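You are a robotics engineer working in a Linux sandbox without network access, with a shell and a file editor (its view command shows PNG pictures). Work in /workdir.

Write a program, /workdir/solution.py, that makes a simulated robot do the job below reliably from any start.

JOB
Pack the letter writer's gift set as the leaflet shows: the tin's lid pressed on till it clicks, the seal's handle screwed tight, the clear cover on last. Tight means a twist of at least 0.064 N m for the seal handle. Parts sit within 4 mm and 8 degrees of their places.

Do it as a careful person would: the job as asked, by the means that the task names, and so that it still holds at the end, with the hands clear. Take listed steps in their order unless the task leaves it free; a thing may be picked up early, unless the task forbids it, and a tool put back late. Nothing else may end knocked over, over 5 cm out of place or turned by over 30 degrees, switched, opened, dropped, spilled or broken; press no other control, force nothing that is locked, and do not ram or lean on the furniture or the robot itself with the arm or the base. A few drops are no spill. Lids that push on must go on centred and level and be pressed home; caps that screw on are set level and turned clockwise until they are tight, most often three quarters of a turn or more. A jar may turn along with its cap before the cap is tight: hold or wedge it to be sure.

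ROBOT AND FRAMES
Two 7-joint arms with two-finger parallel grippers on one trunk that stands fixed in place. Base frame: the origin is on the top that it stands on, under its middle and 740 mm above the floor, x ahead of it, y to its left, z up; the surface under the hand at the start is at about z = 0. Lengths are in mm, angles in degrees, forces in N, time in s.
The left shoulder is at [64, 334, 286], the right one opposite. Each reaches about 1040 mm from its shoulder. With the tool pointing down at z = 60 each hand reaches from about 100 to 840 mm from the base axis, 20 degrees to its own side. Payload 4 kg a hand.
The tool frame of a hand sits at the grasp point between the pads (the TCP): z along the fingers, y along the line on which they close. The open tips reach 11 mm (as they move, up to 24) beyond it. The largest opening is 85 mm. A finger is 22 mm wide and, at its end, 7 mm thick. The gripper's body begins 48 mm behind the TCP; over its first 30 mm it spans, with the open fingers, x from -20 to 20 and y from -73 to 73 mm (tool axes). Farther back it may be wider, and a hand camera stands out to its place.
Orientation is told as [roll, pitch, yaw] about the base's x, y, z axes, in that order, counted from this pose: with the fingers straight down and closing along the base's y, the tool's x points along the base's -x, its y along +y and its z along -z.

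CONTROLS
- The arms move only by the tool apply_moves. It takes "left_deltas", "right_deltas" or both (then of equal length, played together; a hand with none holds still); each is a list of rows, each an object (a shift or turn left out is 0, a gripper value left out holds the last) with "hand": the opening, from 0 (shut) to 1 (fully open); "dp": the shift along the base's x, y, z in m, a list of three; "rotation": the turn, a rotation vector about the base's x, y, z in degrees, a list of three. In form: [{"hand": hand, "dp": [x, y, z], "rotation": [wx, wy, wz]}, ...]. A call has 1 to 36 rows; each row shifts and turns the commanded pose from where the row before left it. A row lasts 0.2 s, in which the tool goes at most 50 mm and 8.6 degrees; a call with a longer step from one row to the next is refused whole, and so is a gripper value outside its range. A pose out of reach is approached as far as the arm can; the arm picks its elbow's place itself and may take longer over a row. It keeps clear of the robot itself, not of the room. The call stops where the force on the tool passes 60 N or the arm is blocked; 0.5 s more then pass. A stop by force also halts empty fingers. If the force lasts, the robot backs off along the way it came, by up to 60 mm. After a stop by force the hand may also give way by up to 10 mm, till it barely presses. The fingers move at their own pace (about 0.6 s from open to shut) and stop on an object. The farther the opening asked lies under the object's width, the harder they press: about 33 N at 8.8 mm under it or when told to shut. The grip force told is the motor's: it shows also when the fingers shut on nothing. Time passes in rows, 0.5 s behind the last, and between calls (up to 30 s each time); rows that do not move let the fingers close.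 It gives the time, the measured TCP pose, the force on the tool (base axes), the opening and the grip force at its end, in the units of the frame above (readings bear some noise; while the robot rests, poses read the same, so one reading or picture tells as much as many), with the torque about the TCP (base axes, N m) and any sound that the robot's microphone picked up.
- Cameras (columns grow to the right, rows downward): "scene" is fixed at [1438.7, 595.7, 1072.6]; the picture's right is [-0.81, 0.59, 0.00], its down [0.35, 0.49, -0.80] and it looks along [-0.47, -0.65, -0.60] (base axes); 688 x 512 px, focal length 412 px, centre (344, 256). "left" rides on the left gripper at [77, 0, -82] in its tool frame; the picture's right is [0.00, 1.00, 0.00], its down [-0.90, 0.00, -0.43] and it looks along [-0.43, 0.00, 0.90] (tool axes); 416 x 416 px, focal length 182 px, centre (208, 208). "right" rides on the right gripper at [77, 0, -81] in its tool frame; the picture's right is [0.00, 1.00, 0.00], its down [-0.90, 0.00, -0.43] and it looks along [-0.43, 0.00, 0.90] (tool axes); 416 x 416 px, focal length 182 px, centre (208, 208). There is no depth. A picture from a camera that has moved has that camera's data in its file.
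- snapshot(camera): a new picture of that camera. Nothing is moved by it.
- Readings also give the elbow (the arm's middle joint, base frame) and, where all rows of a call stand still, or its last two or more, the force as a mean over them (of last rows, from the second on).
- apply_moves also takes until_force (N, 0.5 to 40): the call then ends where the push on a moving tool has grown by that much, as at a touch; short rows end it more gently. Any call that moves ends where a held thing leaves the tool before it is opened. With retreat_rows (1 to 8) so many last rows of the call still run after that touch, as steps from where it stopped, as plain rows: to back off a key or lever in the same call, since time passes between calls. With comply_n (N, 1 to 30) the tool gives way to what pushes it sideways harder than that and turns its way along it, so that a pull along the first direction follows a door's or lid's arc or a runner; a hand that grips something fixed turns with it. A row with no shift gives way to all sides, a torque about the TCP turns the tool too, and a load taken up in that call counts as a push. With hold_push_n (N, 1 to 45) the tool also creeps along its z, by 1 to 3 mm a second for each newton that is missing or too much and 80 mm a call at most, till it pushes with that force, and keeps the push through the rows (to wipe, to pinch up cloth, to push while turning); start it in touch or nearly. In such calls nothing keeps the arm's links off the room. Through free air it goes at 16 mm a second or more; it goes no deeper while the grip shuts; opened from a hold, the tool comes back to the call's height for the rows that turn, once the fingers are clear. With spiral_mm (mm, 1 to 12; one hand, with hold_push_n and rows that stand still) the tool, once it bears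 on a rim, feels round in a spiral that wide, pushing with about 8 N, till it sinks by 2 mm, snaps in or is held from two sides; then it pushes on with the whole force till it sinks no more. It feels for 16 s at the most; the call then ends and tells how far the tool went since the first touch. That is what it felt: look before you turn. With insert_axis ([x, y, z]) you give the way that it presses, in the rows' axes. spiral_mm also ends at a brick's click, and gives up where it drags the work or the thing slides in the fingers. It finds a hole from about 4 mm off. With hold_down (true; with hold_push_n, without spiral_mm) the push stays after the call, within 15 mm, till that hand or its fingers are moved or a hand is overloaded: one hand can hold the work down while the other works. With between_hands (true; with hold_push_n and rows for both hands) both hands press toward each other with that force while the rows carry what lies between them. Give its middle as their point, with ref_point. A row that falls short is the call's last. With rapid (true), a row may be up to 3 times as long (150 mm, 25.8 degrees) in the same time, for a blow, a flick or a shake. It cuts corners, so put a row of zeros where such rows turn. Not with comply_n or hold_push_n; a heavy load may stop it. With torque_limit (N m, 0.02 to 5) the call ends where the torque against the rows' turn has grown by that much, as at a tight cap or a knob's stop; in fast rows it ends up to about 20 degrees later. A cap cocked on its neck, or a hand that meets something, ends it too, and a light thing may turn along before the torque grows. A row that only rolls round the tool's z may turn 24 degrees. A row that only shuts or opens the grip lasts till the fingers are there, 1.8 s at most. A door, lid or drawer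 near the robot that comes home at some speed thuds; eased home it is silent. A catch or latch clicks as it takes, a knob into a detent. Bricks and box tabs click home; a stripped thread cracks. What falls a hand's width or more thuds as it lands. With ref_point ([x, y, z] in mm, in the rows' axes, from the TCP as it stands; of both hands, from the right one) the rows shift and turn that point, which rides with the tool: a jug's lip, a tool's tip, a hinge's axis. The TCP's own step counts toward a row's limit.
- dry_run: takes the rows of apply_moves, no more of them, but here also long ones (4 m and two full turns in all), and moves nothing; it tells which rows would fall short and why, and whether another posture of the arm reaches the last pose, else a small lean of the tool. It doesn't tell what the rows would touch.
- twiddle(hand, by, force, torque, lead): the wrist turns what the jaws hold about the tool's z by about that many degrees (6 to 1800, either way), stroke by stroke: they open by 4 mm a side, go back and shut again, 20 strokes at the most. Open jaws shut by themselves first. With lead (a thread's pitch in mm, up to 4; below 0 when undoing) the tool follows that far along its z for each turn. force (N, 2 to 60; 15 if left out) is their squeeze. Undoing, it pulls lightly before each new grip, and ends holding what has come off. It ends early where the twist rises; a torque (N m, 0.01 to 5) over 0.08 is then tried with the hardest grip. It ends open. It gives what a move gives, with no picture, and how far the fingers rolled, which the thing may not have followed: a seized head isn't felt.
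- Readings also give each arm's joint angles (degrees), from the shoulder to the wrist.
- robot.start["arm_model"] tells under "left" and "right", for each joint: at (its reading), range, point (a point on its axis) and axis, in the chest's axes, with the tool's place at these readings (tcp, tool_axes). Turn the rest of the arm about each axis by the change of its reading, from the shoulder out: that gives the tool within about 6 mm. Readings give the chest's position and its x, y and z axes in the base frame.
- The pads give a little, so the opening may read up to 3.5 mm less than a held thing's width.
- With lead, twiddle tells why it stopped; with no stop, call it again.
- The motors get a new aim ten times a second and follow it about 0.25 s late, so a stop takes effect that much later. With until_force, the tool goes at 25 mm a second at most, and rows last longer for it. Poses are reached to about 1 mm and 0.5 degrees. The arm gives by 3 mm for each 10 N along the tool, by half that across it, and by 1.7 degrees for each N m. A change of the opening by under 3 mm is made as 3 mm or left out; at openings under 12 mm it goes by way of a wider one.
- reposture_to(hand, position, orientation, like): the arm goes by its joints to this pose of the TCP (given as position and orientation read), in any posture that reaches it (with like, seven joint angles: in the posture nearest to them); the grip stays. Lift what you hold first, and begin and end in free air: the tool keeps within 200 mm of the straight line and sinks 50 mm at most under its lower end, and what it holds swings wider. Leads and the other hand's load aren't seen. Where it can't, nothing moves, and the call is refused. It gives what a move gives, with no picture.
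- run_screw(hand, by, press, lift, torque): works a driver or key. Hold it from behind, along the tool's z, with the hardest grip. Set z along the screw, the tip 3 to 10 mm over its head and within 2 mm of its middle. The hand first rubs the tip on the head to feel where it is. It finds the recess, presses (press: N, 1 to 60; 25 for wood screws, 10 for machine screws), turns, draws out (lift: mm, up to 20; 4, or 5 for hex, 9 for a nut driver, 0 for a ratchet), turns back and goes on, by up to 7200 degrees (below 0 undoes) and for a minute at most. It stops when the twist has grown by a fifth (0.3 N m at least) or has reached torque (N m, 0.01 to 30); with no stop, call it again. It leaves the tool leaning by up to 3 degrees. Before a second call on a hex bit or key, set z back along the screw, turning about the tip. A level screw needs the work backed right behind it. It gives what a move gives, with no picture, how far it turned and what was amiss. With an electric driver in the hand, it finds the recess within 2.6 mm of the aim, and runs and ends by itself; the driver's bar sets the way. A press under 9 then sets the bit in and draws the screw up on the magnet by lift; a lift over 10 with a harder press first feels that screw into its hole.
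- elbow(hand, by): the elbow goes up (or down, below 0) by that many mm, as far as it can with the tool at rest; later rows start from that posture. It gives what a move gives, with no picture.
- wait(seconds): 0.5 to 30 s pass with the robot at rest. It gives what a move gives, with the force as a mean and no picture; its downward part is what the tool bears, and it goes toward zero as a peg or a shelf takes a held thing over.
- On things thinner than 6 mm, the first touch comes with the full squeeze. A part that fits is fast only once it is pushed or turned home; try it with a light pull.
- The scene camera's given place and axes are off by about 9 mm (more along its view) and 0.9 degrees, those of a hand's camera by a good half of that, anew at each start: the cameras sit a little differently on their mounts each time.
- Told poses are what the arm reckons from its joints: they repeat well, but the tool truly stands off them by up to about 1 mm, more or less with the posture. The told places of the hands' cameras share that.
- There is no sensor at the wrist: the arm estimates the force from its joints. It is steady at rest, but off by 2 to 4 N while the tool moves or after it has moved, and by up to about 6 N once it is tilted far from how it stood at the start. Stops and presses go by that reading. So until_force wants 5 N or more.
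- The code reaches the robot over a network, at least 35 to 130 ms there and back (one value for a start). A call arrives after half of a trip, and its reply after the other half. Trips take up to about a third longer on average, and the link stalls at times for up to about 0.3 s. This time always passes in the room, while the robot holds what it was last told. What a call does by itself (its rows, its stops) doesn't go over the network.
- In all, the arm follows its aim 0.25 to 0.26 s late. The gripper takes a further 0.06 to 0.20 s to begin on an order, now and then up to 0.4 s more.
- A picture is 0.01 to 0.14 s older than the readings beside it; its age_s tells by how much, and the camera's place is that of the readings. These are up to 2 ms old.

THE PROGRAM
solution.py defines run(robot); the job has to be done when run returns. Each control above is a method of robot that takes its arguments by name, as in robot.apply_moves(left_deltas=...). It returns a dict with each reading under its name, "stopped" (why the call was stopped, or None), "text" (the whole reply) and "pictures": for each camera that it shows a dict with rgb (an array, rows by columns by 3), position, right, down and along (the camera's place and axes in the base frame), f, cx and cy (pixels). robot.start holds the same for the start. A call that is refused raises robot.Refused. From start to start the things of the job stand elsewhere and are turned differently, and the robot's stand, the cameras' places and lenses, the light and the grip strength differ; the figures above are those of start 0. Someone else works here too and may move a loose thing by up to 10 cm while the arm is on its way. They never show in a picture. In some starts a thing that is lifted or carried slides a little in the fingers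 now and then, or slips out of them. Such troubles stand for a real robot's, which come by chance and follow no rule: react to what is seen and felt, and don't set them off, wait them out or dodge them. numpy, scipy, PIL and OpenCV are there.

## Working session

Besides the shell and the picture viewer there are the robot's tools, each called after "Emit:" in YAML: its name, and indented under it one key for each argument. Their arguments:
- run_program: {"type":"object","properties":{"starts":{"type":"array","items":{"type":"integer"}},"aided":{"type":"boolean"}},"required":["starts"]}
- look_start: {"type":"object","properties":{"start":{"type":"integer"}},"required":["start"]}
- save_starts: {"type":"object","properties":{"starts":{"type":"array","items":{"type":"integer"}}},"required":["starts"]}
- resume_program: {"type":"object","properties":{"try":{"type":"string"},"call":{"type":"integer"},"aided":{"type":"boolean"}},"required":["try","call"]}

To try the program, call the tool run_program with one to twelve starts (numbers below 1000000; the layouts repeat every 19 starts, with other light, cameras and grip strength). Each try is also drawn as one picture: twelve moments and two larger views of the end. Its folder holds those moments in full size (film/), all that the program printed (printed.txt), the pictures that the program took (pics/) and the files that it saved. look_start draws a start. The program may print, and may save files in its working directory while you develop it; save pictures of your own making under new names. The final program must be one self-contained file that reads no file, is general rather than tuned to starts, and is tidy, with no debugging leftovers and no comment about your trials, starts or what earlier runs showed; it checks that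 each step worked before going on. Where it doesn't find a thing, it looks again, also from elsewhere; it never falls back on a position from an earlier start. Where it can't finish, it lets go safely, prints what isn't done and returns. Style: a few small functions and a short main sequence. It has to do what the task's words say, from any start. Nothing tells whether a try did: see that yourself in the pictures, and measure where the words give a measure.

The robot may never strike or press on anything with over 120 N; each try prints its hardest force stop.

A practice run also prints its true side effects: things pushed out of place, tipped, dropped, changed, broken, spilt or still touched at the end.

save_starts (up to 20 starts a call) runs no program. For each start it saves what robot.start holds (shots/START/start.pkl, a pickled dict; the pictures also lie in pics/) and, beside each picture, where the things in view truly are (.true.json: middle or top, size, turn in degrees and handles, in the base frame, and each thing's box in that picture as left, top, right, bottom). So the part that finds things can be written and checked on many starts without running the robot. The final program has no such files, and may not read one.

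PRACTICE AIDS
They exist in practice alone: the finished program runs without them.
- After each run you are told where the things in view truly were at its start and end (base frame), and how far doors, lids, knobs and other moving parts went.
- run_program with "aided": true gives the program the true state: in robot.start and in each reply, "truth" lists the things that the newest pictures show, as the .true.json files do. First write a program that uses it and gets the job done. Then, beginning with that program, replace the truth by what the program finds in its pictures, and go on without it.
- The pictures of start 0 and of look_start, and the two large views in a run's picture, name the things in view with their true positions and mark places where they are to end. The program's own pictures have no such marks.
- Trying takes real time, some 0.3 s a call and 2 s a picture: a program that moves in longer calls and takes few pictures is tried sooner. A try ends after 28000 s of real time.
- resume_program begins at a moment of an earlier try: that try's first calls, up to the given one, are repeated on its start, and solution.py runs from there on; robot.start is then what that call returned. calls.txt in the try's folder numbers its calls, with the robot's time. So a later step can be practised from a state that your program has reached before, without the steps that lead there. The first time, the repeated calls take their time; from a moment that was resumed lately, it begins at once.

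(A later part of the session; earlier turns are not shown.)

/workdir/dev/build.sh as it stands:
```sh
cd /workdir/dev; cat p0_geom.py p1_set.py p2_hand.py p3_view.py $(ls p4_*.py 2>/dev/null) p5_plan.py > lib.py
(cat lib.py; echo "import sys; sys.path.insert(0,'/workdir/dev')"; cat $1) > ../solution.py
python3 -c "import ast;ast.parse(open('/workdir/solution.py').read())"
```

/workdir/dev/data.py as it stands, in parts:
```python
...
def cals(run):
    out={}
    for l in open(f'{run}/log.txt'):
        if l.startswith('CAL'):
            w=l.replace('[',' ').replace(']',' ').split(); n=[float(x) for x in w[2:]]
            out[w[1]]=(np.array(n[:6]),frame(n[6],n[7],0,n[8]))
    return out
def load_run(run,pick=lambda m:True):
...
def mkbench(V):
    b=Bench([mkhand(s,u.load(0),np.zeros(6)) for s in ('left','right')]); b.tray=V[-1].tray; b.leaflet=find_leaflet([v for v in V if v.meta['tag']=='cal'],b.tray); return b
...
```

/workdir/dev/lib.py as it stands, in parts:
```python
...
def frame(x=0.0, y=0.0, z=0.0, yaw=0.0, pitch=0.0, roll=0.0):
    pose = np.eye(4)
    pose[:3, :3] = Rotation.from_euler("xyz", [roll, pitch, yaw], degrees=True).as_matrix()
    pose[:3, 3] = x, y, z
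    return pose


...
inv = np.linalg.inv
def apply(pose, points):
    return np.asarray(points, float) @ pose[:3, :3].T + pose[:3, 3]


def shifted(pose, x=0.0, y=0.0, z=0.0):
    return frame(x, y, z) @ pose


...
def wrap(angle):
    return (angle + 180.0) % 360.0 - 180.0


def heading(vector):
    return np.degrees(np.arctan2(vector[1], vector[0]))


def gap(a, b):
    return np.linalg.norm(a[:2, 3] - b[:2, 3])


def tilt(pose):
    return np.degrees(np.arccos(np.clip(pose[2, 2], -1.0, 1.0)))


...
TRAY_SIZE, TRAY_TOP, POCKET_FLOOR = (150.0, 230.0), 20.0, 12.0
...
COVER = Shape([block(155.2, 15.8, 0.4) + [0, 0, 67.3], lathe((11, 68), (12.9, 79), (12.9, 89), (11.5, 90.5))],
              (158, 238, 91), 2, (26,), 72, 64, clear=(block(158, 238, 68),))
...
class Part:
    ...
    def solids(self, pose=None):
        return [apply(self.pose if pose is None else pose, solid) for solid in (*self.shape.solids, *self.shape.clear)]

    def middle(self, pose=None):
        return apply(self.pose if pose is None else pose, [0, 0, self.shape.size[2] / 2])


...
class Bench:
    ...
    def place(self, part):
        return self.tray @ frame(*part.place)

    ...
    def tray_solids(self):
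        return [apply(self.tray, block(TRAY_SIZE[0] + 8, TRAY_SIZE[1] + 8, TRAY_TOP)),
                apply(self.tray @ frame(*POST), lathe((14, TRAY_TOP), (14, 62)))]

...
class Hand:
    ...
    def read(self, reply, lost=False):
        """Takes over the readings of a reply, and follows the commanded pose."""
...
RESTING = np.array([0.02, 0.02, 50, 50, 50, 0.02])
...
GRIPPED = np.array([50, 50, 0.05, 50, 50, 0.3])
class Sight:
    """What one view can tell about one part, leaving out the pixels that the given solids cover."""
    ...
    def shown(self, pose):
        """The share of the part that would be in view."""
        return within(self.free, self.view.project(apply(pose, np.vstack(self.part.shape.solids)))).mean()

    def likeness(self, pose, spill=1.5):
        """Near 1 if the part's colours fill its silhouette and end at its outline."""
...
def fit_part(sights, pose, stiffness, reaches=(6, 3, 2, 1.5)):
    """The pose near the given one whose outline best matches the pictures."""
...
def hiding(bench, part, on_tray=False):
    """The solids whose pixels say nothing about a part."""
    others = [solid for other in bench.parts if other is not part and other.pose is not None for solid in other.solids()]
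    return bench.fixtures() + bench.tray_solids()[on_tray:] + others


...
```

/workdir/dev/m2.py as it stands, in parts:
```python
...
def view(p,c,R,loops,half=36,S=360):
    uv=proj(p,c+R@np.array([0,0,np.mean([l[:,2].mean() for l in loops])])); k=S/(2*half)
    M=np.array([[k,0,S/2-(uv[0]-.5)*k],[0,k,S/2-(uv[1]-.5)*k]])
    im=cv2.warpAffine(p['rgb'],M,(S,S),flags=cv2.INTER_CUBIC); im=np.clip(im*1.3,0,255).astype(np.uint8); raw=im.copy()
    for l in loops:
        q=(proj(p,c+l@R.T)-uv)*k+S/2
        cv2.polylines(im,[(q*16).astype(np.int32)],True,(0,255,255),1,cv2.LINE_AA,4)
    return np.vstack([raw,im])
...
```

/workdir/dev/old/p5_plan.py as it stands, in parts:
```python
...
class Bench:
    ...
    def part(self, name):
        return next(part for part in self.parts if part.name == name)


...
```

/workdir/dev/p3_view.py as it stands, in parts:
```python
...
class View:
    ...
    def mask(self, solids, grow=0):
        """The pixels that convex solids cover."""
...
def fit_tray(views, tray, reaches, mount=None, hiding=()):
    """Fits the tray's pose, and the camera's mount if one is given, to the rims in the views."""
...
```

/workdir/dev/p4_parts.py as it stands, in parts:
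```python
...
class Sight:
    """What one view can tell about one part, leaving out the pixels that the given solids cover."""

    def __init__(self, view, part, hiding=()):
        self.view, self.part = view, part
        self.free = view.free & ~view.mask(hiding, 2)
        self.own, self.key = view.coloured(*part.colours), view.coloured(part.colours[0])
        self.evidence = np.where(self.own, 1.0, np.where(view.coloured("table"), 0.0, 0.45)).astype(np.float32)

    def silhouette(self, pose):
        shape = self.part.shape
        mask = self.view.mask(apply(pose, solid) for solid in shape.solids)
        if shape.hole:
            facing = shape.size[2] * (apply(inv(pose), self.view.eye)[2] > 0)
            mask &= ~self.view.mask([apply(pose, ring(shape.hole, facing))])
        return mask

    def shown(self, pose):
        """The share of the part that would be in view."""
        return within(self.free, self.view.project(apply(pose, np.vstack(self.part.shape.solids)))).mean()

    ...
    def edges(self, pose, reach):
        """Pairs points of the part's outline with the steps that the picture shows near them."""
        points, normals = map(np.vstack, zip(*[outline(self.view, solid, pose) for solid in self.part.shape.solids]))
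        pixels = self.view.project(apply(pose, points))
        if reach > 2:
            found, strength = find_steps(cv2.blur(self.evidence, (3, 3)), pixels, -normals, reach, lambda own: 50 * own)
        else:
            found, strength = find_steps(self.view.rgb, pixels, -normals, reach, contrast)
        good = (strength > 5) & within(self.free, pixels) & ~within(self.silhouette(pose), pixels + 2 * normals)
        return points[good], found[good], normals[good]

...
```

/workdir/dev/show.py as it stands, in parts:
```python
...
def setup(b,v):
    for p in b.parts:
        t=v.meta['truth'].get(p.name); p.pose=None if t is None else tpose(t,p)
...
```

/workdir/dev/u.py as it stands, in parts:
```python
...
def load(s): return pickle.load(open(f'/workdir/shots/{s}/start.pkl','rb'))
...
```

```bash
cd /workdir/dev; cat > t10.py <<'E'
from data import *
from show import setup
import sys,collections
rows=collections.defaultdict(list)
for run in sys.argv[1:]:
    V=load_run(run,lambda m:m['tag'].split()[0] in('cal','look','pre','grasp','above','check')); b=mkbench(V); line=None
    for v in V:
        if v.meta['tag']=='cal': continue
        kind,name=v.meta['tag'].split(' ',1); setup(b,v); p=[p for p in b.parts if p.name==name][0]; T=p.pose; t=v.meta['truth'][name]
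        if kind=='look':
            s=Sight(v,p,hiding(b,p)); P=fit_part([s],T,RESTING); T0=T; line=[f'{run[-2:]} {v.k:3d}']; rows[name].append(line)
        elif kind in('pre','grasp'):
            s=Sight(v,p,hiding(b,p)); Q=fit_part([s],P,RESTING,(3,2,1.5)); d=inv(v.tool)[:3,:3]@(p.middle(Q)-p.middle(P))
            line.append(f"{kind[0]}: sh{s.shown(P):.1f} L{s.likeness(P):5.2f} {d[0]:4.1f} {d[1]:4.1f} {wrap(heading(Q[:,0])-heading(P[:,0])):4.1f}")
            if kind=='grasp': hold=inv(v.tool)@P; th=apply(inv(v.tool),t['centre']); hold[1,3]*=tilt(P)>20
        elif kind=='above':
            s=Sight(v,p,[]); P=v.tool@hold; Q=fit_part([s],P,GRIPPED,(6,3,2,1.5)); sl=apply(inv(v.tool),t['centre'])-th
            line.append(f"a: L{s.likeness(P,0):.2f}>{s.likeness(Q,0):.2f} dz{P[2,3]-Q[2,3]:4.1f} ({sl[2]:4.1f}) {wrap(heading(Q[:,0])-heading(P[:,0])):4.1f}")
        elif kind=='check':
            s=Sight(v,p,[]); Q=fit_part([s],T,RESTING,(2,1.5)); line.append(f"c: L{s.likeness(T,0):.2f} {s.likeness(T):.2f} d{gap(Q,T):.1f}")
for n,L in rows.items():
    print(n)
    for l in L: print(' ',' | '.join(l))
E
python3 t10.py 008 009_start4 009_start9 009_start15
```

```text
red wax stick
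  08  13 | p: sh1.0 L 0.98 -0.3  0.1  0.1 | g: sh0.9 L 0.97 -0.5  0.1  1.7 | a: L0.97>0.98 dz-0.6 ( 0.2)  1.1 | c: L0.99 0.99 d0.8
  t4  13 | p: sh1.0 L-0.60  0.0 -1.8 -4.2
  t4  15 | p: sh1.0 L 0.98 -0.1 -0.1 -0.1 | g: sh0.8 L 0.86  0.2  0.3  1.3 | a: L0.97>0.98 dz 2.0 ( 2.4)  1.6 | c: L0.99 0.99 d0.8
  t9  13 | p: sh1.0 L 0.99  0.0 -0.1  0.1 | g: sh0.9 L 0.97  0.2  0.3  0.2 | a: L0.98>0.98 dz 1.1 ( 0.7)  0.1 | c: L1.00 1.00 d0.4
  15  13 | p: sh1.0 L 0.98 -0.6  0.1  0.0 | g: sh0.8 L 0.83 -0.8 -0.4  2.0 | a: L0.91>0.95 dz-1.9 ( 1.4)  4.2 | c: L0.99 0.99 d1.3
gold wax stick
  08  20 | p: sh1.0 L 0.96  0.4 -0.1 -0.3 | g: sh0.8 L 0.88  0.6 -0.3  0.2 | a: L0.99>0.99 dz 0.8 ( 0.4)  0.1 | c: L1.00 1.00 d0.6
  t4  22 | p: sh1.0 L 0.97  0.5  0.1 -0.7 | g: sh0.9 L 0.90  0.5 -0.5  0.4 | a: L0.98>0.98 dz-0.3 (-0.2)  0.6 | c: L0.99 0.99 d0.7
  t9  20 | p: sh1.0 L 0.72  0.4 -0.3 -0.6 | g: sh0.8 L 0.63  0.3  0.1 -0.6 | a: L0.98>0.98 dz 0.4 ( 0.6)  0.3 | c: L0.99 0.94 d1.6
  15  21 | p: sh1.0 L 0.97 -0.4  0.2  0.3 | g: sh0.8 L 0.89 -0.4  0.3  0.4 | a: L0.95>0.96 dz 0.4 ( 0.6)  1.4 | c: L1.00 1.00 d1.3
purple wax stick
  08  27 | p: sh1.0 L 0.98 -0.2 -0.5 -0.2 | g: sh0.9 L 0.98 -0.1 -0.0  1.2 | a: L0.98>0.98 dz-0.6 ( 0.2)  0.6 | c: L0.96 0.96 d1.2
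  t4  31 | p: sh1.0 L 0.99  0.1 -0.3  0.1 | g: sh0.9 L 0.99  0.2  0.1 -0.1 | a: L0.98>0.98 dz 0.9 ( 0.4)  0.7 | c: L0.99 0.99 d0.5
  t9  27 | p: sh1.0 L 0.96  0.0 -0.6 -0.0 | g: sh0.8 L 0.98  0.3 -0.6 -0.4 | a: L0.97>0.97 dz 0.3 ( 0.7)  1.3 | c: L0.99 0.99 d1.2
white wax stick
  08  34 | p: sh1.0 L 1.00 -0.0 -0.1 -0.1 | g: sh0.8 L 0.95  0.2 -0.2  0.2 | a: L0.78>0.77 dz 2.8 ( 2.0)  0.1 | c: L0.94 0.79 d0.6
  t4  38 | p: sh1.0 L 0.82 -0.3 -0.1  0.0 | g: sh0.9 L 0.78 -0.1  0.9  0.3 | a: L0.71>0.71 dz-0.4 ( 0.0)  0.7 | c: L0.97 0.97 d0.4
  t9  34 | p: sh1.0 L 1.00  0.3 -0.2 -0.1 | g: sh0.8 L 0.90  0.4 -0.1  0.4 | a: L0.79>0.78 dz 1.6 ( 0.9)  0.3 | c: L0.94 0.83 d0.8
  15  36 | p: sh1.0 L 0.96  0.2 -0.1 -0.3 | g: sh0.9 L 0.79  0.3  0.2 -0.9 | a: L0.74>0.73 dz 2.4 ( 2.9)  0.2 | c: L0.99 0.98 d0.6
blue ink bottle
  08  41 | p: sh1.0 L 0.98  0.2 -0.0  0.8 | g: sh0.8 L 0.79  0.0  1.4  1.0 | a: L0.93>0.93 dz 0.5 ( 0.4) -0.3 | c: L1.00 0.66 d1.5
  t4  47 | p: sh1.0 L 0.94 -0.1  0.0  0.7 | g: sh0.8 L 0.93 -0.2  0.5  1.0 | a: L0.93>0.93 dz-0.2 ( 0.5) -0.8 | c: L1.00 0.95 d0.7
  t9  41 | p: sh1.0 L 0.92  0.1  0.1 -0.5 | g: sh0.8 L 0.91  0.6 -0.9  1.1 | a: L0.92>0.92 dz 0.3 ( 0.0)  2.1 | c: L1.00 0.78 d0.6
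  15  43 | p: sh1.0 L 0.94 -0.1 -0.4 -0.0 | g: sh0.8 L 0.88 -0.5  0.5  0.3 | a: L1.00>1.00 dz-0.3 (-0.8) -0.8 | c: L1.00 0.96 d0.5
green ink bottle
  08  48 | p: sh1.0 L 0.94  0.2 -0.0 -0.4 | g: sh0.8 L 0.91 -0.6 -0.1  0.1 | a: L0.99>0.98 dz-2.1 ( 0.3)  0.6 | c: L1.00 0.94 d1.3
  t4  54 | p: sh0.9 L 0.98 -1.3 -0.1 -1.8 | g: sh0.5 L 0.97  1.5  0.2 -1.4 | a: L0.98>0.99 dz 0.8 (-0.5) -0.0 | c: L0.99 0.96 d0.8
  t9  50 | p: sh1.0 L 0.95 -0.6 -0.5 -0.8 | g: sh0.8 L 0.93 -0.5  0.3 -0.5 | a: L0.97>0.97 dz-0.5 (-0.1)  1.5 | c: L0.99 0.94 d0.9
  15  50 | p: sh1.0 L 0.94 -0.0 -0.6 -1.3 | g: sh0.7 L 0.94 -0.3  0.4  0.8 | a: L0.97>0.96 dz-1.1 ( 0.1)  0.7 | c: L0.99 0.99 d1.3
black ink bottle
  08  55 | p: sh1.0 L 0.84 -0.1 -0.4  0.2 | g: sh0.8 L 0.80 -0.4  0.5  0.2 | a: L0.90>0.90 dz-0.9 ( 0.4)  0.7 | c: L0.92 0.90 d1.1
  t4  61 | p: sh1.0 L 0.87  0.0  0.4  0.5 | g: sh0.9 L 0.91  0.2  0.4 -0.2 | a: L0.94>0.93 dz-0.3 (-0.1)  0.3 | c: L0.97 0.97 d0.1
  t9  57 | p: sh1.0 L 0.83 -0.1 -0.1 -0.2 | g: sh0.8 L 0.79 -0.2 -0.6 -1.9 | a: L0.89>0.88 dz-1.5 ( 0.1)  1.5 | c: L0.89 0.89 d0.4
  15  57 | p: sh1.0 L 0.84 -0.8 -0.2 -0.3 | g: sh0.8 L 0.89 -0.9 -0.2 -0.5
  15  62 | p: sh1.0 L 0.66  0.3 -0.8 33.5 | g: sh0.8 L 0.59  1.8  0.3 -93.7 | a: L0.79>0.79 dz 1.0 (-0.5)  1.3 | c: L0.96 0.96 d0.6
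  15  69 | p: sh1.0 L 0.80  0.1 -0.8 -0.6 | g: sh0.8 L 0.79 -0.1 -0.8  0.9 | a: L0.84>0.85 dz 1.0 ( 4.4) -0.3 | c: L0.93 0.93 d1.0
orange ink bottle
  08  62 | p: sh1.0 L 0.91 -0.4 -0.4  0.9 | g: sh0.8 L 0.97 -0.1  0.0  0.9 | a: L0.93>0.92 dz-1.7 (-0.0)  0.6 | c: L0.96 0.96 d1.7
  t4  68 | p: sh1.0 L 0.74  0.1 -0.2 -1.0 | g: sh0.7 L 0.67  0.8  0.6  1.8 | a: L0.92>0.92 dz-0.9 (-0.1)  0.5 | c: L0.97 0.97 d1.8
  t9  64 | p: sh1.0 L 0.91  1.7  0.0 -0.7 | g: sh0.7 L 0.91  1.4  0.5 -0.8 | a: L0.91>0.92 dz 1.7 ( 0.3)  0.2 | c: L0.95 0.94 d1.5
  15  82
seal die
  08  69 | p: sh1.0 L 0.99  0.2 -0.2  0.1 | g: sh0.6 L 1.00 -0.3 -0.6 -0.6 | a: L0.99>0.99 dz-0.8 ( 0.1) -1.6 | c: L0.98 0.98 d0.1
  t4  75 | p: sh1.0 L 0.96 -0.8 -0.5 -0.6 | g: sh0.7 L 0.96 -1.1  0.6 -0.6 | a: L0.83>0.82 dz-1.7 ( 0.0) -0.1 | c: L0.97 0.97 d0.3
  t9  71 | p: sh1.0 L 0.99 -0.5  0.5  0.9 | g: sh0.6 L 0.89 -0.7 -0.5  0.5 | a: L1.00>1.00 dz-1.6 (-0.0)  0.6 | c: L0.99 0.99 d0.1
  15  91 | p: sh1.0 L 0.99 -0.6 -0.3  0.2 | g: sh0.7 L 0.99 -0.7  0.3  0.3 | a: L0.97>0.98 dz-2.1 (-0.3) -0.5 | c: L0.96 0.96 d0.8
nib tin
  08  76 | p: sh1.0 L 0.73  0.5 -0.2  0.5 | g: sh0.8 L 0.72  0.8 -0.4 -0.5
  08  81 | p: sh1.0 L 0.72  0.9 -0.1  1.4 | g: sh0.8 L 0.72  0.6  0.6 -15.3 | a: L0.70>0.71 dz 1.4 (-0.5) -0.3 | c: L0.82 0.61 d0.8
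  t4  82 | p: sh1.0 L 0.71  0.8  0.3  9.3 | g: sh0.8 L 0.67  0.9  0.2 -6.4 | a: L0.70>0.70 dz 0.6 (-0.3)  0.3 | c: L0.80 0.78 d1.0
  t9  78 | p: sh1.0 L 0.71  0.1  0.2  1.4 | g: sh0.8 L 0.72  0.0 -0.2 -14.1 | a: L0.70>0.70 dz-0.0 ( 0.1)  0.4 | c: L0.77 0.73 d0.2
  15  98 | p: sh1.0 L 0.67  0.6 -0.1 -2.1 | g: sh0.8 L 0.65  0.5 -0.0  1.9 | a: L0.62>0.62 dz 0.5 (-0.4) -0.0 | c: L0.81 0.76 d1.1
seal handle
  08  88 | p: sh1.0 L 0.96 -0.5 -0.2  0.3 | g: sh0.9 L 0.93 -0.5  0.8  1.0 | a: L0.86>0.85 dz-0.3 ( 1.1) -0.1 | c: L0.91 0.91 d1.3
  08  95 | p: sh1.0 L 0.89  0.2 -0.0 -1.1 | g: sh0.9 L 0.90 -0.1 -0.5 13.1 | a: L0.91>0.90 dz-0.2 (-0.1) -0.2 | c: L0.94 0.92 d0.6
  t4  89 | p: sh1.0 L 0.87  1.4  0.5 -0.5 | g: sh0.9 L 0.85  1.1  0.3 -1.2 | a: L0.87>0.89 dz 2.4 ( 0.2)  0.1 | c: L0.96 0.96 d0.4
  t4  96 | p: sh1.0 L 0.92  0.2  0.3  5.6 | g: sh0.9 L 0.90  0.1 -0.4  1.2 | a: L0.93>0.93 dz-0.1 ( 0.1) -0.1 | c: L0.95 0.94 d0.6
  t9  85 | p: sh1.0 L 0.94 -0.5  0.2 -0.3 | g: sh0.9 L 0.92 -0.3  0.8  0.6 | a: L0.87>0.87 dz-0.0 ( 0.3)  0.6 | c: L0.94 0.94 d0.6
  t9  92 | p: sh1.0 L 0.89  0.3 -0.1 -3.4 | g: sh0.9 L 0.89 -0.1 -0.2 -4.9 | a: L0.91>0.91 dz-0.2 ( 0.0)  0.2 | c: L0.93 0.92 d0.7
  15 105 | p: sh1.0 L 0.93 -0.5 -0.5  0.0 | g: sh0.9 L 0.94 -0.2 -0.2  0.2 | a: L0.86>0.86 dz-0.3 ( 0.1)  0.2 | c: L0.91 0.91 d1.1
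  15 112 | p: sh1.0 L 0.87  0.1 -0.2 -1.1 | g: sh0.9 L 0.88 -0.0 -0.0  0.3 | a: L0.89>0.89 dz 0.4 ( 0.6)  0.0 | c: L0.93 0.93 d0.6
tin lid
  08 105 | p: sh1.0 L 0.97  0.6 -0.0 -1.3 | g: sh0.7 L 0.96  0.6  0.8  0.3 | a: L0.95>0.95 dz 0.2 ( 0.2)  0.1
  08 114 | p: sh0.0 L 0.00 -0.8 -1.0  3.5 | g: sh0.1 L-0.15 -0.3 -1.1 12.1 | a: L0.88>0.87 dz-1.4 ( 0.1) -0.4
  08 123 | p: sh0.1 L 0.00 -0.9  0.0  1.2 | g: sh0.1 L-0.15 -0.9 -1.2 -6.4 | a: L0.88>0.87 dz-1.8 (-0.5) -0.1
  08 132 | p: sh0.1 L 0.00 -0.4  0.5 -2.7 | g: sh0.1 L-0.15 -0.9 -0.6 -6.7 | a: L0.87>0.86 dz-1.4 (-0.2)  0.1
  t4 105 | p: sh1.0 L 0.87  0.1  0.2  1.9 | g: sh0.7 L 0.82  0.2 -0.2 -3.9 | a: L0.95>0.95 dz 0.1 ( 0.1) -0.1 | c: L0.95 0.95 d0.7
  t9 101 | p: sh1.0 L 0.88  0.0 -0.0 -0.2 | g: sh0.7 L 0.81  0.2  0.0 -0.7 | a: L0.95>0.95 dz 0.5 (-0.3)  0.1 | c: L0.95 0.93 d1.3
  15 121 | p: sh1.0 L 0.84 -0.3 -0.2  1.5 | g: sh0.7 L 0.71  0.5  0.7  2.0 | a: L0.95>0.95 dz 0.8 ( 0.3)  0.2 | c: L0.96 0.96 d0.2
teal tape roll
  08 141 | p: sh1.0 L 0.94 -0.0  0.5 -1.0 | g: sh0.7 L 0.95 -0.0 -0.2  9.6 | a: L0.91>0.92 dz 0.2 ( 1.0)  0.1 | c: L0.77 0.76 d1.6
  t4 114 | p: sh1.0 L 0.96  0.4  0.2  0.4 | g: sh0.8 L 0.94  0.0  0.6  1.6 | a: L0.93>0.93 dz-0.1 ( 0.2)  0.6 | c: L0.82 0.81 d1.6
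  t9 110 | p: sh1.0 L 0.98  0.0 -0.1 -4.9 | g: sh0.8 L 0.95 -0.1  0.4 -2.8 | a: L0.93>0.93 dz-0.1 ( 0.8)  0.5 | c: L0.89 0.89 d0.6
  15 130 | p: sh1.0 L 0.95 -0.4  0.3 -3.7 | g: sh0.7 L 0.88 -0.4  1.4 -3.8 | a: L0.92>0.93 dz-0.6 (-0.0)  0.3 | c: L0.87 0.87 d1.2
pink tape roll
  08 148 | p: sh1.0 L 0.99 -0.2  0.0  0.5 | g: sh0.7 L 0.99 -0.3  0.1 -3.1 | a: L0.98>0.99 dz-0.5 (-0.1)  0.6 | c: L0.96 0.91 d1.1
  t4 121 | p: sh1.0 L 1.00  0.1  0.3  1.0 | g: sh0.8 L 0.97  0.4  0.7 -5.8 | a: L0.98>0.98 dz-0.6 ( 1.1) -0.6 | c: L0.95 0.87 d1.3
  t9 117 | p: sh1.0 L 1.00  0.2  0.2 -2.8 | g: sh0.7 L 0.97  0.5 -0.1 -0.1 | a: L0.98>0.99 dz 0.3 ( 0.5) -0.5 | c: L0.92 0.79 d1.4
  15 137 | p: sh1.0 L 0.98 -0.6 -0.4  3.9 | g: sh0.7 L 0.99 -0.2  0.3  0.8 | a: L0.99>0.99 dz-0.3 (-0.1) -0.3 | c: L0.99 0.99 d0.6
yellow tape roll
  08 155 | p: sh1.0 L 0.97 -0.4 -0.0 -2.6 | g: sh0.7 L 0.94 -0.3 -0.7 -5.0 | a: L0.98>0.98 dz 0.5 ( 1.1) -0.2 | c: L0.87 0.78 d1.6
  t4 128 | p: sh1.0 L 0.98  0.0  0.2  2.0 | g: sh0.7 L 0.95  0.4  0.7 -1.2 | a: L0.97>0.97 dz 0.0 ( 1.1) -0.1 | c: L0.89 0.83 d1.4
  t9 124
  t9 127 | p: sh1.0 L 0.98 -0.4 -0.1 -0.6 | g: sh0.8 L 0.89  0.4 -0.9  0.5 | a: L0.91>0.95 dz 2.2 ( 1.1)  0.4 | c: L0.93 0.91 d0.8
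  15 146 | p: sh1.0 L 0.98 -0.2  0.5 -2.8 | g: sh0.7 L 0.91 -0.1  1.3 -1.3 | a: L0.98>0.98 dz-0.4 (-0.3)  0.0 | c: L0.96 0.96 d0.6
clear cover
  08 162 | p: sh1.0 L 0.94 -0.7 -0.3 -0.1 | g: sh0.7 L 0.84 -0.5 -1.4  0.1 | a: L0.96>0.96 dz-0.9 (-0.1)  0.3 | c: L0.98 0.95 d1.5
  t4 135 | p: sh1.0 L 0.90  0.5 -0.8  0.0 | g: sh0.7 L 0.92 -0.2 -0.1  0.1 | a: L0.95>0.95 dz-0.5 ( 1.0)  0.8 | c: L0.96 0.77 d1.1
  t9 134 | p: sh1.0 L 0.94  0.2  0.1  0.0 | g: sh0.7 L 0.91  0.2 -0.3  0.1 | a: L0.96>0.96 dz-0.4 ( 0.9)  0.4 | c: L0.98 0.96 d0.3
  15 153 | p: sh1.0 L 0.95  0.0 -0.0 -0.1 | g: sh0.7 L 0.90  0.3  0.8 -0.0 | a: L0.89>0.96 dz 3.6 ( 3.4)  1.0 | c: L0.98 0.91 d1.3
```

```bash
cd /workdir/dev; cat > t11.py <<'E'
from data import *
from show import setup
import sys,collections
for run in sys.argv[1:]:
    V=load_run(run,lambda m:m['tag'].split()[0] in('cal','look','grasp','above')); b=mkbench(V); R=collections.defaultdict(list)
    for v in V:
        if v.meta['tag']=='cal': continue
        kind,name=v.meta['tag'].split(' ',1); setup(b,v); p=[p for p in b.parts if p.name==name][0]; T=p.pose; t=v.meta['truth'][name]
        if T[2,3]>5 and kind!='above' : hold=None; continue
        if kind=='look': P=fit_part([Sight(v,p,hiding(b,p))],T,RESTING)
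        elif kind=='grasp':
            Q=fit_part([Sight(v,p,hiding(b,p))],P,RESTING,(3,2,1.5)); hold=inv(v.tool)@Q; th=apply(inv(v.tool),t['centre']); m=apply(inv(v.tool),p.middle(Q)); m0=apply(inv(v.tool),p.middle(P))
            if tilt(Q)>20: hold=None
        elif hold is not None:
            P=v.tool@hold; Q=fit_part([Sight(v,p)],P,GRIPPED,(6,3,2,1.5)); sl=apply(inv(v.tool),t['centre'])-th
            R[v.hand.side].append((name,m[1],m[0]-m0[0],P[2,3]-Q[2,3],sl[2],wrap(heading(Q[:,0])-heading(P[:,0]))))
    for side,L in R.items():
        print(run,side,cals(glob.glob(f'/workdir/runs/{run}*')[0])[side][0])
        for j,n in enumerate(('y','dx','dz','true','yaw')): print(f'   {n:5s}',' '.join(f'{l[j+1]:5.1f}' for l in L))
        print('        ',' '.join(f'{l[0][:5]:5s}' for l in L))
E
python3 t11.py 008 009_start4 009_start9 009_start15
```

```text
008 right [-2.62 -5.28  0.74 -0.37 -0.16 -0.22]
   y       0.9   0.6   0.5   0.3  -0.2  -0.2
   dx     -0.5   0.6  -0.0  -0.3  -0.3  -0.5
   dz      0.1   0.0   0.3  -0.1   0.7  -0.5
   true    0.2   0.4   1.0  -0.1   1.1  -0.1
   yaw     1.1   0.9  -0.8   0.4  -0.2  -0.0
         red w gold  teal  pink  yello clear
008 left [-1.17  2.08 -6.77  0.41  0.03 -0.11]
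   y       0.2  -0.2  -0.4  -0.1  -0.3  -0.9  -0.9  -0.4  -0.5  -0.1
   dx     -0.1   0.2   0.0  -0.6  -0.4  -0.1  -0.3   0.6  -0.1   0.6
   dz     -0.4   2.6   0.5  -1.3  -0.5  -1.7  -0.4   0.6   0.3  -0.5
   true    0.2   2.0   0.4   0.3   0.4  -0.0   0.1  -0.5  -0.1   0.2
   yaw    -0.2  -0.3  -0.5   0.4   0.4  -1.3  -1.3  -0.6  -0.0  -0.2
         purpl white blue  green black orang seal  nib t seal  tin l
009_start4 right [ 2.98  0.61  3.31 -0.59 -0.53  0.3 ]
   y       0.9  -0.5  -0.4  -0.1  -0.7  -0.8  -1.1  -0.6  -0.6  -0.8  -0.1  -0.2  -0.8
   dx      0.2   0.5   0.2  -0.1  -0.2   1.5   0.8  -1.1   0.9   0.0   0.4   0.4  -0.2
   dz      1.8  -1.0   0.6  -0.3   0.0  -0.9  -2.0  -0.2  -0.5   0.0  -1.0  -0.5  -0.2
   true    2.4  -0.2   0.4   0.0   0.5  -0.5  -0.1   0.0  -0.3   0.2   1.1   1.1   1.0
   yaw     2.2  -0.8   0.0   0.2  -0.0  -2.1  -3.2   0.4  -0.1  -0.4  -0.1  -0.5  -0.2
         red w gold  purpl white blue  green orang seal  nib t teal  pink  yello clear
009_start4 left [ 0.47 -4.18 -0.97 -0.6   0.09 -0.12]
   y      -0.2  -0.2  -0.4
   dx      0.2   0.1   0.2
   dz     -0.0  -0.2  -0.1
   true   -0.1   0.1   0.1
   yaw     0.5  -0.3   0.2
         black seal  tin l
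009_start9 right [ 3.15  5.65  5.91 -0.24 -0.    0.11]
   y      -0.1   0.2   0.3  -0.3  -0.1  -0.3  -1.0  -0.7  -0.3  -0.3  -0.2
   dx      0.2   0.3   0.3   0.4   0.6  -0.2  -0.7  -0.1   0.5   0.4   0.2
   dz      0.8  -0.0  -0.2   1.1  -0.4  -1.3  -0.6   0.0  -0.3   1.2  -0.5
   true    0.7   0.6   0.7   0.9   0.0   0.1  -0.0   0.8   0.5   1.1   0.9
   yaw    -0.3   1.3   2.2  -0.6   2.1   1.6  -0.3  -0.3  -0.3   0.0   0.1
         red w gold  purpl white blue  black seal  teal  pink  yello clear
009_start9 left [-0.69  1.76  1.58  0.11  0.42  0.67]
   y      -0.6  -0.7  -0.8  -0.3  -0.4
   dx     -0.5   1.4   0.0  -0.1   0.2
   dz      0.1  -0.0   3.4   0.1   0.0
   true   -0.1   0.3   0.1   0.0  -0.3
   yaw    -0.2  -2.0  -0.3   0.7  -0.1
         green orang nib t seal  tin l
009_start15 left [ 2.87 -1.02 -1.69 -0.07  0.    0.15]
   y       1.1  -0.6  -0.7  -0.5  -0.8  -0.9  -0.5  -0.2
   dx     -0.8  -0.4   0.3  -0.5  -0.3  -0.1  -0.0   0.5
   dz     -0.4   0.9   2.0  -0.0  -0.5   2.1   0.4   0.4
   true    1.4   0.6   2.9  -0.8   0.1   4.4   0.6   0.3
   yaw     4.2  -0.2  -0.3   0.3  -0.8  -0.4  -0.0   0.2
         red w gold  white blue  green black seal  tin l
009_start15 right [ 1.98  4.27 -5.23  0.32 -0.51 -0.16]
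   y      -1.0  -0.5  -0.2  -0.1  -0.7  -0.7
   dx     -0.7   0.5  -0.4  -0.2  -0.1   0.3
   dz     -1.0  -0.2  -0.1  -0.0  -0.2   2.9
   true   -0.3  -0.4  -0.0  -0.1  -0.3   3.4
   yaw    -0.4  -0.1  -0.4  -0.3  -0.4   0.5
         seal  nib t teal  pink  yello clear
```

```bash
cd /workdir/dev; python3 - <<'E'
s=open('p4_parts.py').read()
s=s.replace('''    """What one view can tell about one part, leaving out the pixels that the given solids cover."""

    def __init__(self, view, part, hiding=()):
        self.view, self.part = view, part
''','''    """What one view can tell about one part, without what the given solids hide or what is sunk in a pocket."""

    def __init__(self, view, part, hiding=(), sunk=0.0):
        self.view, self.part = view, part
        self.solids = [np.maximum(solid, [-np.inf, -np.inf, sunk]) for solid in part.shape.solids]
''')
s=s.replace("mask = self.view.mask(apply(pose, solid) for solid in shape.solids)","mask = self.view.mask(apply(pose, solid) for solid in self.solids)")
s=s.replace("apply(pose, np.vstack(self.part.shape.solids))","apply(pose, np.vstack(self.solids))")
s=s.replace("for solid in self.part.shape.solids]))","for solid in self.solids]))")
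open('p4_parts.py','w').write(s)
E
sh build.sh /dev/null; cat > t12.py <<'E'
from data import *
from show import setup
import sys,collections
rng=np.random.default_rng(1)
for run in sys.argv[1:]:
    V=load_run(run,lambda m:m['tag'].split()[0] in('cal','above','open','check')); b=mkbench(V); print(run); tray=b.tray
    for v in V:
        if v.meta['tag']=='cal': continue
        kind,name=v.meta['tag'].split(' ',1); setup(b,v); p=[p for p in b.parts if p.name==name][0]
        hide=[s for q in b.parts if q.pose is not None for s in (q.solids() if q.shape is not COVER else q.solids()[:2])]+b.tray_solids()[1:]
        if kind=='above':
            if gap(p.pose,b.place(p))>10: line=None; continue
            F=[fit_tray([v],tray@frame(*rng.normal(size=2)*1.2,0,rng.normal()*.4),(4,2.5,1.5),hiding=hide) for k in range(2)]
            far=fit_tray([v],tray@frame(*rng.normal(size=2)*30,0,rng.normal()*10),(4,2.5,1.5),hiding=hide)[2]
            tray=F[0][0]; A=tray@frame(*p.place); B=F[1][0]@frame(*p.place); b.tray=tray
            line=f"{v.k:3d}{v.hand.side[0]} {name[:8]} n={F[0][2]:3d} far={far:3d} rep={gap(A,B):.1f}"
        elif line and kind=='open':
            s=Sight(v,p,b.tray_solids()[1:] if p.name.startswith('teal') else [],max(TRAY_TOP-p.place[2],0)); P=min([A@frame(yaw=y) for y in (0,90,180,270)][::2 if p.shape.turns==2 else 1],key=lambda P:0)
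            Q=fit_part([s],P,RESTING,(4,2,1.5)); R=fit_part([s],shifted(P,z=-p.shape.entry),RESTING,(4,2,1.5))
            line+=f" | open L{s.likeness(P,0):.2f} d{gap(P,Q):.1f} yaw{wrap(heading(Q[:,0])-heading(P[:,0]))*bool(p.shape.turns):4.1f} raised: L{s.likeness(shifted(P,z=-p.shape.entry),0):.2f} d{gap(P,R):.1f}"
        elif line and kind=='check':
            C,_,n=fit_tray([v],tray,(4,2.5,1.5),hiding=hide); D=C@frame(*p.place); print(line,f"| chk n={n} d={gap(A,D):.1f} {heading(C[:,0])-heading(tray[:,0]):.2f}"); line=None
E
python3 t12.py 008 009_start4 009_start15
```

```text
008
 16r red wax  n=248 far=  3 rep=0.0 | open L0.98 d0.5 yaw 0.2 raised: L0.95 d3.4 | chk n=372 d=0.3 -0.01
 23r gold wax n=207 far= 27 rep=0.0 | open L0.99 d0.9 yaw 0.1 raised: L0.95 d0.1 | chk n=339 d=0.4 -0.05
 30l purple w n=157 far=  3 rep=0.0 | open L0.99 d1.0 yaw 0.2 raised: L0.98 d2.7 | chk n=335 d=0.4 0.07
 37l white wa n=127 far=  4 rep=0.0 | open L0.76 d1.9 yaw 0.4 raised: L0.74 d2.3 | chk n=296 d=0.4 -0.06
 44l blue ink n=214 far= 95 rep=0.0 | open L0.94 d1.1 yaw 0.3 raised: L0.87 d3.4 | chk n=181 d=0.1 -0.02
 51l green in n=108 far=  2 rep=0.0 | open L0.95 d1.3 yaw-2.3 raised: L0.90 d1.2 | chk n=216 d=0.4 0.03
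 58l black in n=138 far=  8 rep=0.0 | open L0.88 d1.1 yaw-2.8 raised: L0.84 d4.0 | chk n=178 d=0.3 0.00
 65l orange i n=133 far= 15 rep=0.1 | open L0.91 d1.1 yaw-3.2 raised: L0.86 d6.0 | chk n=136 d=0.1 -0.02
 72l seal die n= 80 far=  5 rep=0.2 | open L0.99 d1.8 yaw 1.4 raised: L0.88 d3.3 | chk n=111 d=0.5 0.01
 84l nib tin n= 84 far=  7 rep=0.0 | open L0.79 d0.4 yaw-0.0 raised: L0.70 d2.9 | chk n=67 d=0.2 -0.07
 98l seal han n= 95 far=  6 rep=0.1 | open L0.81 d3.2 yaw 0.0 raised: L0.88 d1.7 | chk n=107 d=1.4 -0.69
144r teal tap n= 55 far= 21 rep=0.0 | open L0.89 d0.4 yaw-0.0 raised: L0.89 d0.4 | chk n=113 d=0.2 0.09
151r pink tap n= 54 far=  2 rep=0.1 | open L0.93 d0.6 yaw-0.0 raised: L0.93 d0.6 | chk n=109 d=0.2 0.03
158r yellow t n= 84 far=  9 rep=0.3 | open L0.95 d0.7 yaw 0.0 raised: L0.95 d0.7 | chk n=126 d=0.8 -0.06
165r clear co n=104 far= 37 rep=0.0 | open L0.95 d0.8 yaw-0.5 raised: L-0.47 d3.1 | chk n=56 d=0.3 -0.10
009_start4
 18r red wax  n=216 far=  7 rep=0.1 | open L0.99 d0.8 yaw-0.0 raised: L0.95 d1.2 | chk n=352 d=0.3 0.00
 25r gold wax n=191 far=  5 rep=0.0 | open L0.98 d0.8 yaw-0.0 raised: L0.96 d2.5 | chk n=344 d=0.1 0.06
 34r purple w n=145 far=  3 rep=0.0 | open L0.99 d0.5 yaw-0.1 raised: L0.96 d6.7 | chk n=318 d=0.1 -0.01
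 41r white wa n=110 far=  5 rep=0.0 | open L0.69 d3.0 yaw 0.5 raised: L0.63 d2.0 | chk n=286 d=0.4 -0.11
 50r blue ink n=200 far= 21 rep=0.0 | open L0.93 d1.6 yaw-0.2 raised: L0.84 d3.0 | chk n=161 d=0.1 0.04
 57r green in n=103 far= 15 rep=0.0 | open L0.95 d3.3 yaw 0.2 raised: L0.91 d8.9 | chk n=224 d=1.0 0.06
 64l black in n=156 far=  9 rep=0.0 | open L0.87 d2.2 yaw 0.2 raised: L0.82 d8.4 | chk n=164 d=0.2 -0.02
 71r orange i n= 96 far= 25 rep=0.0 | open L0.91 d2.7 yaw 0.1 raised: L0.85 d7.8 | chk n=129 d=0.2 0.14
 78r seal die n= 78 far= 34 rep=0.0 | open L0.87 d0.9 yaw 0.0 raised: L0.75 d1.6 | chk n=152 d=0.5 0.02
 85r nib tin n= 73 far=  1 rep=0.0 | open L0.80 d1.3 yaw 0.0 raised: L0.69 d0.2 | chk n=62 d=0.6 -0.16
 99l seal han n=109 far=  5 rep=0.0 | open L0.81 d3.0 yaw 0.0 raised: L0.85 d3.0 | chk n=87 d=1.8 -0.37
108l tin lid n= 51 far=  0 rep=0.2 | open L0.91 d0.6 yaw-0.0 raised: L0.87 d1.6 | open L0.93 d0.7 yaw 0.0 raised: L0.83 d4.0 | open L0.92 d0.6 yaw 0.0 raised: L0.88 d2.8 | chk n=80 d=0.2 0.10
117r teal tap n= 55 far=  9 rep=0.0 | open L0.84 d0.7 yaw 0.0 raised: L0.84 d0.7 | chk n=73 d=0.6 0.07
124r pink tap n= 77 far=  9 rep=0.1 | open L0.84 d1.0 yaw-0.0 raised: L0.84 d1.0 | chk n=116 d=0.3 -0.02
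131r yellow t n= 73 far=  4 rep=0.0 | open L0.96 d0.5 yaw 0.0 raised: L0.96 d0.5 | chk n=102 d=0.5 -0.11
138r clear co n= 93 far=  7 rep=0.1 | open L0.94 d0.8 yaw 0.3 raised: L-0.30 d3.0 | chk n=82 d=0.2 0.10
009_start15
 16l red wax  n=204 far= 12 rep=0.0 | open L0.97 d1.3 yaw-0.3 raised: L0.96 d2.8 | chk n=355 d=0.4 -0.24
 24l gold wax n=152 far=  7 rep=0.2 | open L1.00 d0.5 yaw-0.3 raised: L0.95 d2.9 | chk n=341 d=0.7 -0.04
 39l white wa n=138 far=  5 rep=0.0 | open L0.73 d1.7 yaw-0.3 raised: L0.66 d2.4 | chk n=292 d=0.4 -0.00
 46l blue ink n= 87 far=  8 rep=0.3 | open L0.98 d1.8 yaw-0.8 raised: L0.90 d4.1 | chk n=253 d=0.8 -0.12
 53l green in n= 96 far=  2 rep=0.1 | open L0.92 d3.1 yaw 0.3 raised: L0.88 d5.2 | chk n=231 d=0.9 -0.21
 72l black in n=166 far=  2 rep=0.1 | open L0.83 d2.8 yaw-0.9 raised: L0.79 d6.4 | chk n=194 d=1.8 -0.23
 94r seal die n=143 far=  5 rep=0.0 | open L0.97 d0.9 yaw 0.7 raised: L0.86 d3.9 | chk n=177 d=0.6 0.07
101r nib tin n=124 far= 42 rep=0.0 | open L0.69 d1.8 yaw 0.0 raised: L0.62 d3.2 | chk n=170 d=0.3 0.01
115l seal han n=115 far=  2 rep=0.0 | open L0.77 d3.1 yaw 0.0 raised: L0.86 d1.5 | chk n=157 d=0.5 -0.29
124l tin lid n= 73 far=  5 rep=0.1 | open L0.92 d0.9 yaw 0.0 raised: L0.87 d4.6 | open L0.91 d0.9 yaw-0.0 raised: L0.80 d4.3 | open L0.90 d1.5 yaw-0.0 raised: L0.88 d3.2 | chk n=104 d=0.2 0.08
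133r teal tap n= 59 far=  0 rep=0.7 | open L0.84 d1.1 yaw 0.0 raised: L0.84 d1.1 | chk n=165 d=1.6 0.04
140r pink tap n= 61 far= 15 rep=0.1 | open L0.69 d0.6 yaw 0.0 raised: L0.69 d0.6 | chk n=165 d=6.0 0.36
149r yellow t n=111 far=  8 rep=0.1 | open L0.98 d0.4 yaw 0.0 raised: L0.98 d0.4 | chk n=186 d=0.4 0.10
156r clear co n=129 far=  6 rep=0.0 | open L0.95 d1.2 yaw 0.3 raised: L-0.11 d4.4 | chk n=138 d=0.7 0.52
```

```bash
cd /workdir/runs; awk '/===== pink/,/===== yellow/' 009_start15/log.txt | cut -c1-260 | sed 's/q=\[[^]]*\]//' ; tail -3 009_start15/log.txt | cut -c1-200; python3 - <<'E'
import pickle
st=pickle.load(open('/workdir/shots/0/start.pkl','rb')); print({k:v for k,v in st['arm_model']['left'].items() if k in('range','at')})
E
```

```text
===== pink tape roll
   dry right every row is in reach 1.4
   dry right every row is in reach 0.5
#335 [480|969] apply right n=6  p=[555.7, -208.6, 94.6] o=[-0.2, 0.1, -134.8] F=[-0.4, 1.2, 1.0] op=53.9 g=0.1  
#336 snap 137 right look pink tape roll
   TRUTH look pink tape roll [610.0, -153.0, 8.0] -15.0 0 [0.0, 15.0] 
#337 [481|972] apply right n=3  p=[610.4, -152.7, 45.3] o=[-0.1, 0.0, -134.8] F=[-1.1, -1.0, 1.0] op=53.9 g=0.1  
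#338 snap 138 right pre pink tape roll
#339 [483|976] apply right n=5 {'until_force': 7.0} p=[610.1, -152.8, 25.8] o=[-0.1, 0.0, -134.8] F=[0.3, -0.2, 0.3] op=53.9 g=0.0  
#340 [484|979] apply right n=1  p=[610.2, -152.7, 25.8] o=[-0.1, 0.0, -135.3] F=[0.4, 0.4, 1.1] op=42.0 g=26.1  
#341 snap 139 right grasp pink tape roll
   TRUTH grasp pink tape roll [611.0, -153.0, 8.0] -15.0 0 [0.0, 15.0] INHAND [ 0.4  0.8 17.8] yaw 120 tilt 0
#342 [487|987] apply right n=10  p=[453.8, 85.1, 102.7] o=[0.0, -0.2, -120.3] F=[-1.1, 0.2, 1.3] op=42.0 g=25.6  
#343 snap 140 right above pink tape roll
   TRUTH above pink tape roll [454.0, 85.0, 85.0] 0.0 0 [77.0, 92.0] INHAND [ 0.1  0.2 17.7] yaw 120 tilt 0
   trayfit 30 [1.68 2.6 ] 0.02
#344 [488|989] apply right n=1  p=[454.9, 84.1, 93.3] o=[0.0, 0.2, -120.4] F=[0.9, 0.2, -0.3] op=42.0 g=26.2  
#345 [490|994] apply right n=9 {'until_force': 7.0} p=[453.9, 84.5, 87.0] o=[0.0, 0.2, -120.4] F=[0.8, 0.7, 1.7] op=42.0 g=25.2  stopped in row 4 (right hand): the force on the tool changed by as much as was asked; the commanded po
#346 snap 141 right down pink tape roll
   TRUTH down 0 short 26.2 pink tape roll [454.0, 84.0, 69.0] -1.0 3 [60.0, 78.0] INHAND [-0.4  0.3 18. ] yaw 119 tilt 3
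#347 [490|996] apply right n=1  p=[454.7, 85.2, 91.6] o=[0.0, 0.0, -120.0] F=[-0.4, 1.2, 0.9] op=42.0 g=25.3  
#348 [493|1004] apply right n=9 {'until_force': 7.0} p=[454.1, 85.2, 70.6] o=[0.0, -0.4, -119.9] F=[-1.7, 0.7, 2.4] op=42.0 g=26.2  stopped in row 7 (right hand): the force on the tool changed by as much as was asked; the commanded
#349 snap 142 right down pink tape roll
   TRUTH down 1 short 9.8 pink tape roll [454.0, 85.0, 53.0] 0.0 8 [41.0, 64.0] INHAND [-0.1  0.  17.6] yaw 120 tilt 8
#350 [494|1008] apply right n=1  p=[453.9, 83.6, 92.0] o=[-0.5, 0.2, -120.4] F=[-0.4, 0.2, -0.1] op=42.0 g=25.5  
#351 [496|1016] apply right n=9 {'until_force': 7.0} p=[454.0, 84.1, 60.6] o=[0.0, 0.1, -120.4] F=[0.5, 2.2, 4.7] op=42.0 g=25.8  
#352 snap 143 right down pink tape roll
   TRUTH down 2 short -0.2 pink tape roll [454.0, 84.0, 43.0] -1.0 1 [35.0, 50.0] INHAND [-0.1  0.1 17.6] yaw 119 tilt 1
#353 [498|1021] apply right n=1  p=[453.5, 83.3, 58.5] o=[0.0, 0.2, -120.4] F=[-1.3, 1.3, 1.0] op=48.0 g=0.1  
#354 snap 144 right open pink tape roll
   TRUTH open pink tape roll [454.0, 84.0, 43.0] -1.0 0 [35.0, 50.0] 
#355 [499|1024] apply right n=2  p=[453.0, 83.2, 88.3] o=[-0.1, 0.1, -120.4] F=[-0.1, 0.5, -0.5] op=48.0 g=0.0  
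   dry right every row is in reach 0.7
#356 [500|1027] apply right n=3  p=[415.1, 17.1, 120.8] o=[0.0, 0.3, -120.4] F=[-1.7, 1.0, 1.6] op=48.0 g=0.1  
#357 snap 145 right check pink tape roll
   TRUTH check pink tape roll [454.0, 84.0, 43.0] -1.0 0 [35.0, 50.0] 
===== yellow tape roll
#396 [552|1167] apply right n=3  p=[351.2, -39.9, 120.7] o=[0.1, 0.0, -150.1] F=[-0.6, 1.2, 1.2] op=32.3 g=0.2 q=[51, 28, 9, 109, -6, 44, -9] 
#397 snap 161 right check clear cover
   TRUTH check clear cover [418.0, -1.0, 54.0] -90.0 0 [8.0, 99.0] 
{'at': [41.79, 25.91, 69.2, 98.41, -25.26, 73.45, -147.08], 'range': [[-175.0, 175.0], [-126.0, 126.0], [-175.0, 175.0], [2.0, 145.0], [-175.0, 175.0], [-117.0, 117.0], [-175.0, 175.0]]}
```

```bash
cd /workdir/runs; cat 008*/log.txt 009*/log.txt | grep '^#' | sed -n 's/.*q=\[[^]]*\] //p' | sed 's/[0-9.-]\+/N/g; s/left\|right/S/g' | sort | uniq -c | sort -rn | cut -c1-420 | head -20; cat 009*/log.txt | grep 'dry' | grep -v 'every row' | cut -c1-330 | head -5; grep -h -B1 -A3 twidd 009_start4/log.txt | grep '^#' | cut -c1-250 | head; grep -h hold_push 009*/log.txt | cut -c1-200; grep -n "0.35\|regress" ../dev/*.py | head -5
```

```text
    862 
     64 stopped in row N (S hand): the force on the tool changed by as much as was asked; the commanded pose now lies on the row's line, as far along as the tool got
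      5 fingers rolled: N | strokes: N | stopped: the twist at the wrist rose to the torque asked for
      4 heard: snap
      4 fingers rolled: N | strokes: N
      2 stopped in row N (S hand): the held thing S the tool; the commanded pose is now the measured one
   dry right right hand would fall short: row 1, 2, 3, 4, 5, 6 (row 1: the arm would meet the other arm; short by 128.0 mm and 33.0 degrees; another posture of the arm reaches the last pose) 1.6
   dry right right hand would fall short: row 1, 2, 3, 4, 5 (row 1: the arm would meet the other arm; short by 128.0 mm and 33.0 degrees; another posture of the arm reaches the last pose) 1.5
   dry right right hand would fall short: row 1, 2, 3, 4, 5 (row 1: the arm would meet the other arm; short by 129.0 mm and 34.0 degrees; another posture of the arm reaches the last pose) 1.5
   dry right right hand would fall short: row 1, 2, 3, 4, 5 (row 1: the arm would meet the other arm; short by 129.0 mm and 34.0 degrees; another posture of the arm reaches the last pose) 1.5
   dry right right hand would fall short: row 1, 2, 3, 4, 5, 6, 7, 8 (row 1: the arm would meet the other arm; short by 129.0 mm and 34.0 degrees; another posture of the arm reaches the last pose) 1.8
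#248 [344|669] twidd left n=0 {'by': 1440, 'force': 20, 'torque': 0.1, 'lead': 1.0} p=[440.3, -84.9, 71.8] o=[0.0, -0.4, -65.2] F=[-1.0, 0.9, -0.3] op=35.6 g=0.1 q=[23, 58, -49, 78, 46, 64, 166] fingers rolled: 920.0 | strokes: 6
#249 snap 101 left down seal handle
#250 [370|732] twidd left n=0 {'by': 1440, 'force': 20, 'torque': 0.1, 'lead': 1.0} p=[439.5, -84.1, 72.4] o=[-0.3, -0.1, 7.2] F=[-1.9, -0.3, -0.1] op=35.6 g=0.1 q=[29, 53, -35, 79, 32, 58, 103] fingers rolled: 150.0 | strokes: 3 | stopped: the twist
#251 snap 102 left down seal handle
#252 [370|735] apply left n=1  p=[439.5, -84.1, 72.4] o=[-0.3, -0.1, 7.2] F=[-2.0, -0.4, -0.3] op=35.6 g=0.1 q=[29, 53, -35, 79, 32, 58, 103] 
#253 snap 103 left open seal handle
#310 [447|891] apply left n=10 {'hold_push_n': 15} p=[377.7, 87.3, 62.6] o=[-0.4, 0.1, 59.3] F=[-1.7, 1.3, 15.1] op=0.0 g=21.8 q=[19, 36, -26, 114, 27, 35, 58] 
#311 [449|898] apply left n=10 {'hold_push_n': 25} p=[377.8, 86.7, 61.4] o=[-0.2, -0.1, 59.4] F=[-3.6, 2.2, 24.6] op=0.0 g=21.7 q=[19, 37, -26, 114, 27, 35, 58] heard: snap
#276 [395|799] apply left n=10 {'hold_push_n': 15} p=[347.3, -96.7, 61.5] o=[-0.1, 0.2, 104.8] F=[-3.1, 3.9, 15.9] op=0.0 g=15.1 q=[49, 44, -12, 91, 12, 46, 10] heard: snap
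#267 [400|779] apply left n=10 {'hold_push_n': 15} p=[346.6, -98.8, 61.3] o=[0.0, -0.1, 105.0] F=[-2.5, 6.0, 14.9] op=0.0 g=20.8 q=[47, 45, -15, 90, 14, 47, 7] heard: snap
../dev/lib.py:331:        self.aim = self.aim + 0.35 * (self.pose - self.aim)
../dev/p2_hand.py:106:        self.aim = self.aim + 0.35 * (self.pose - self.aim)
```

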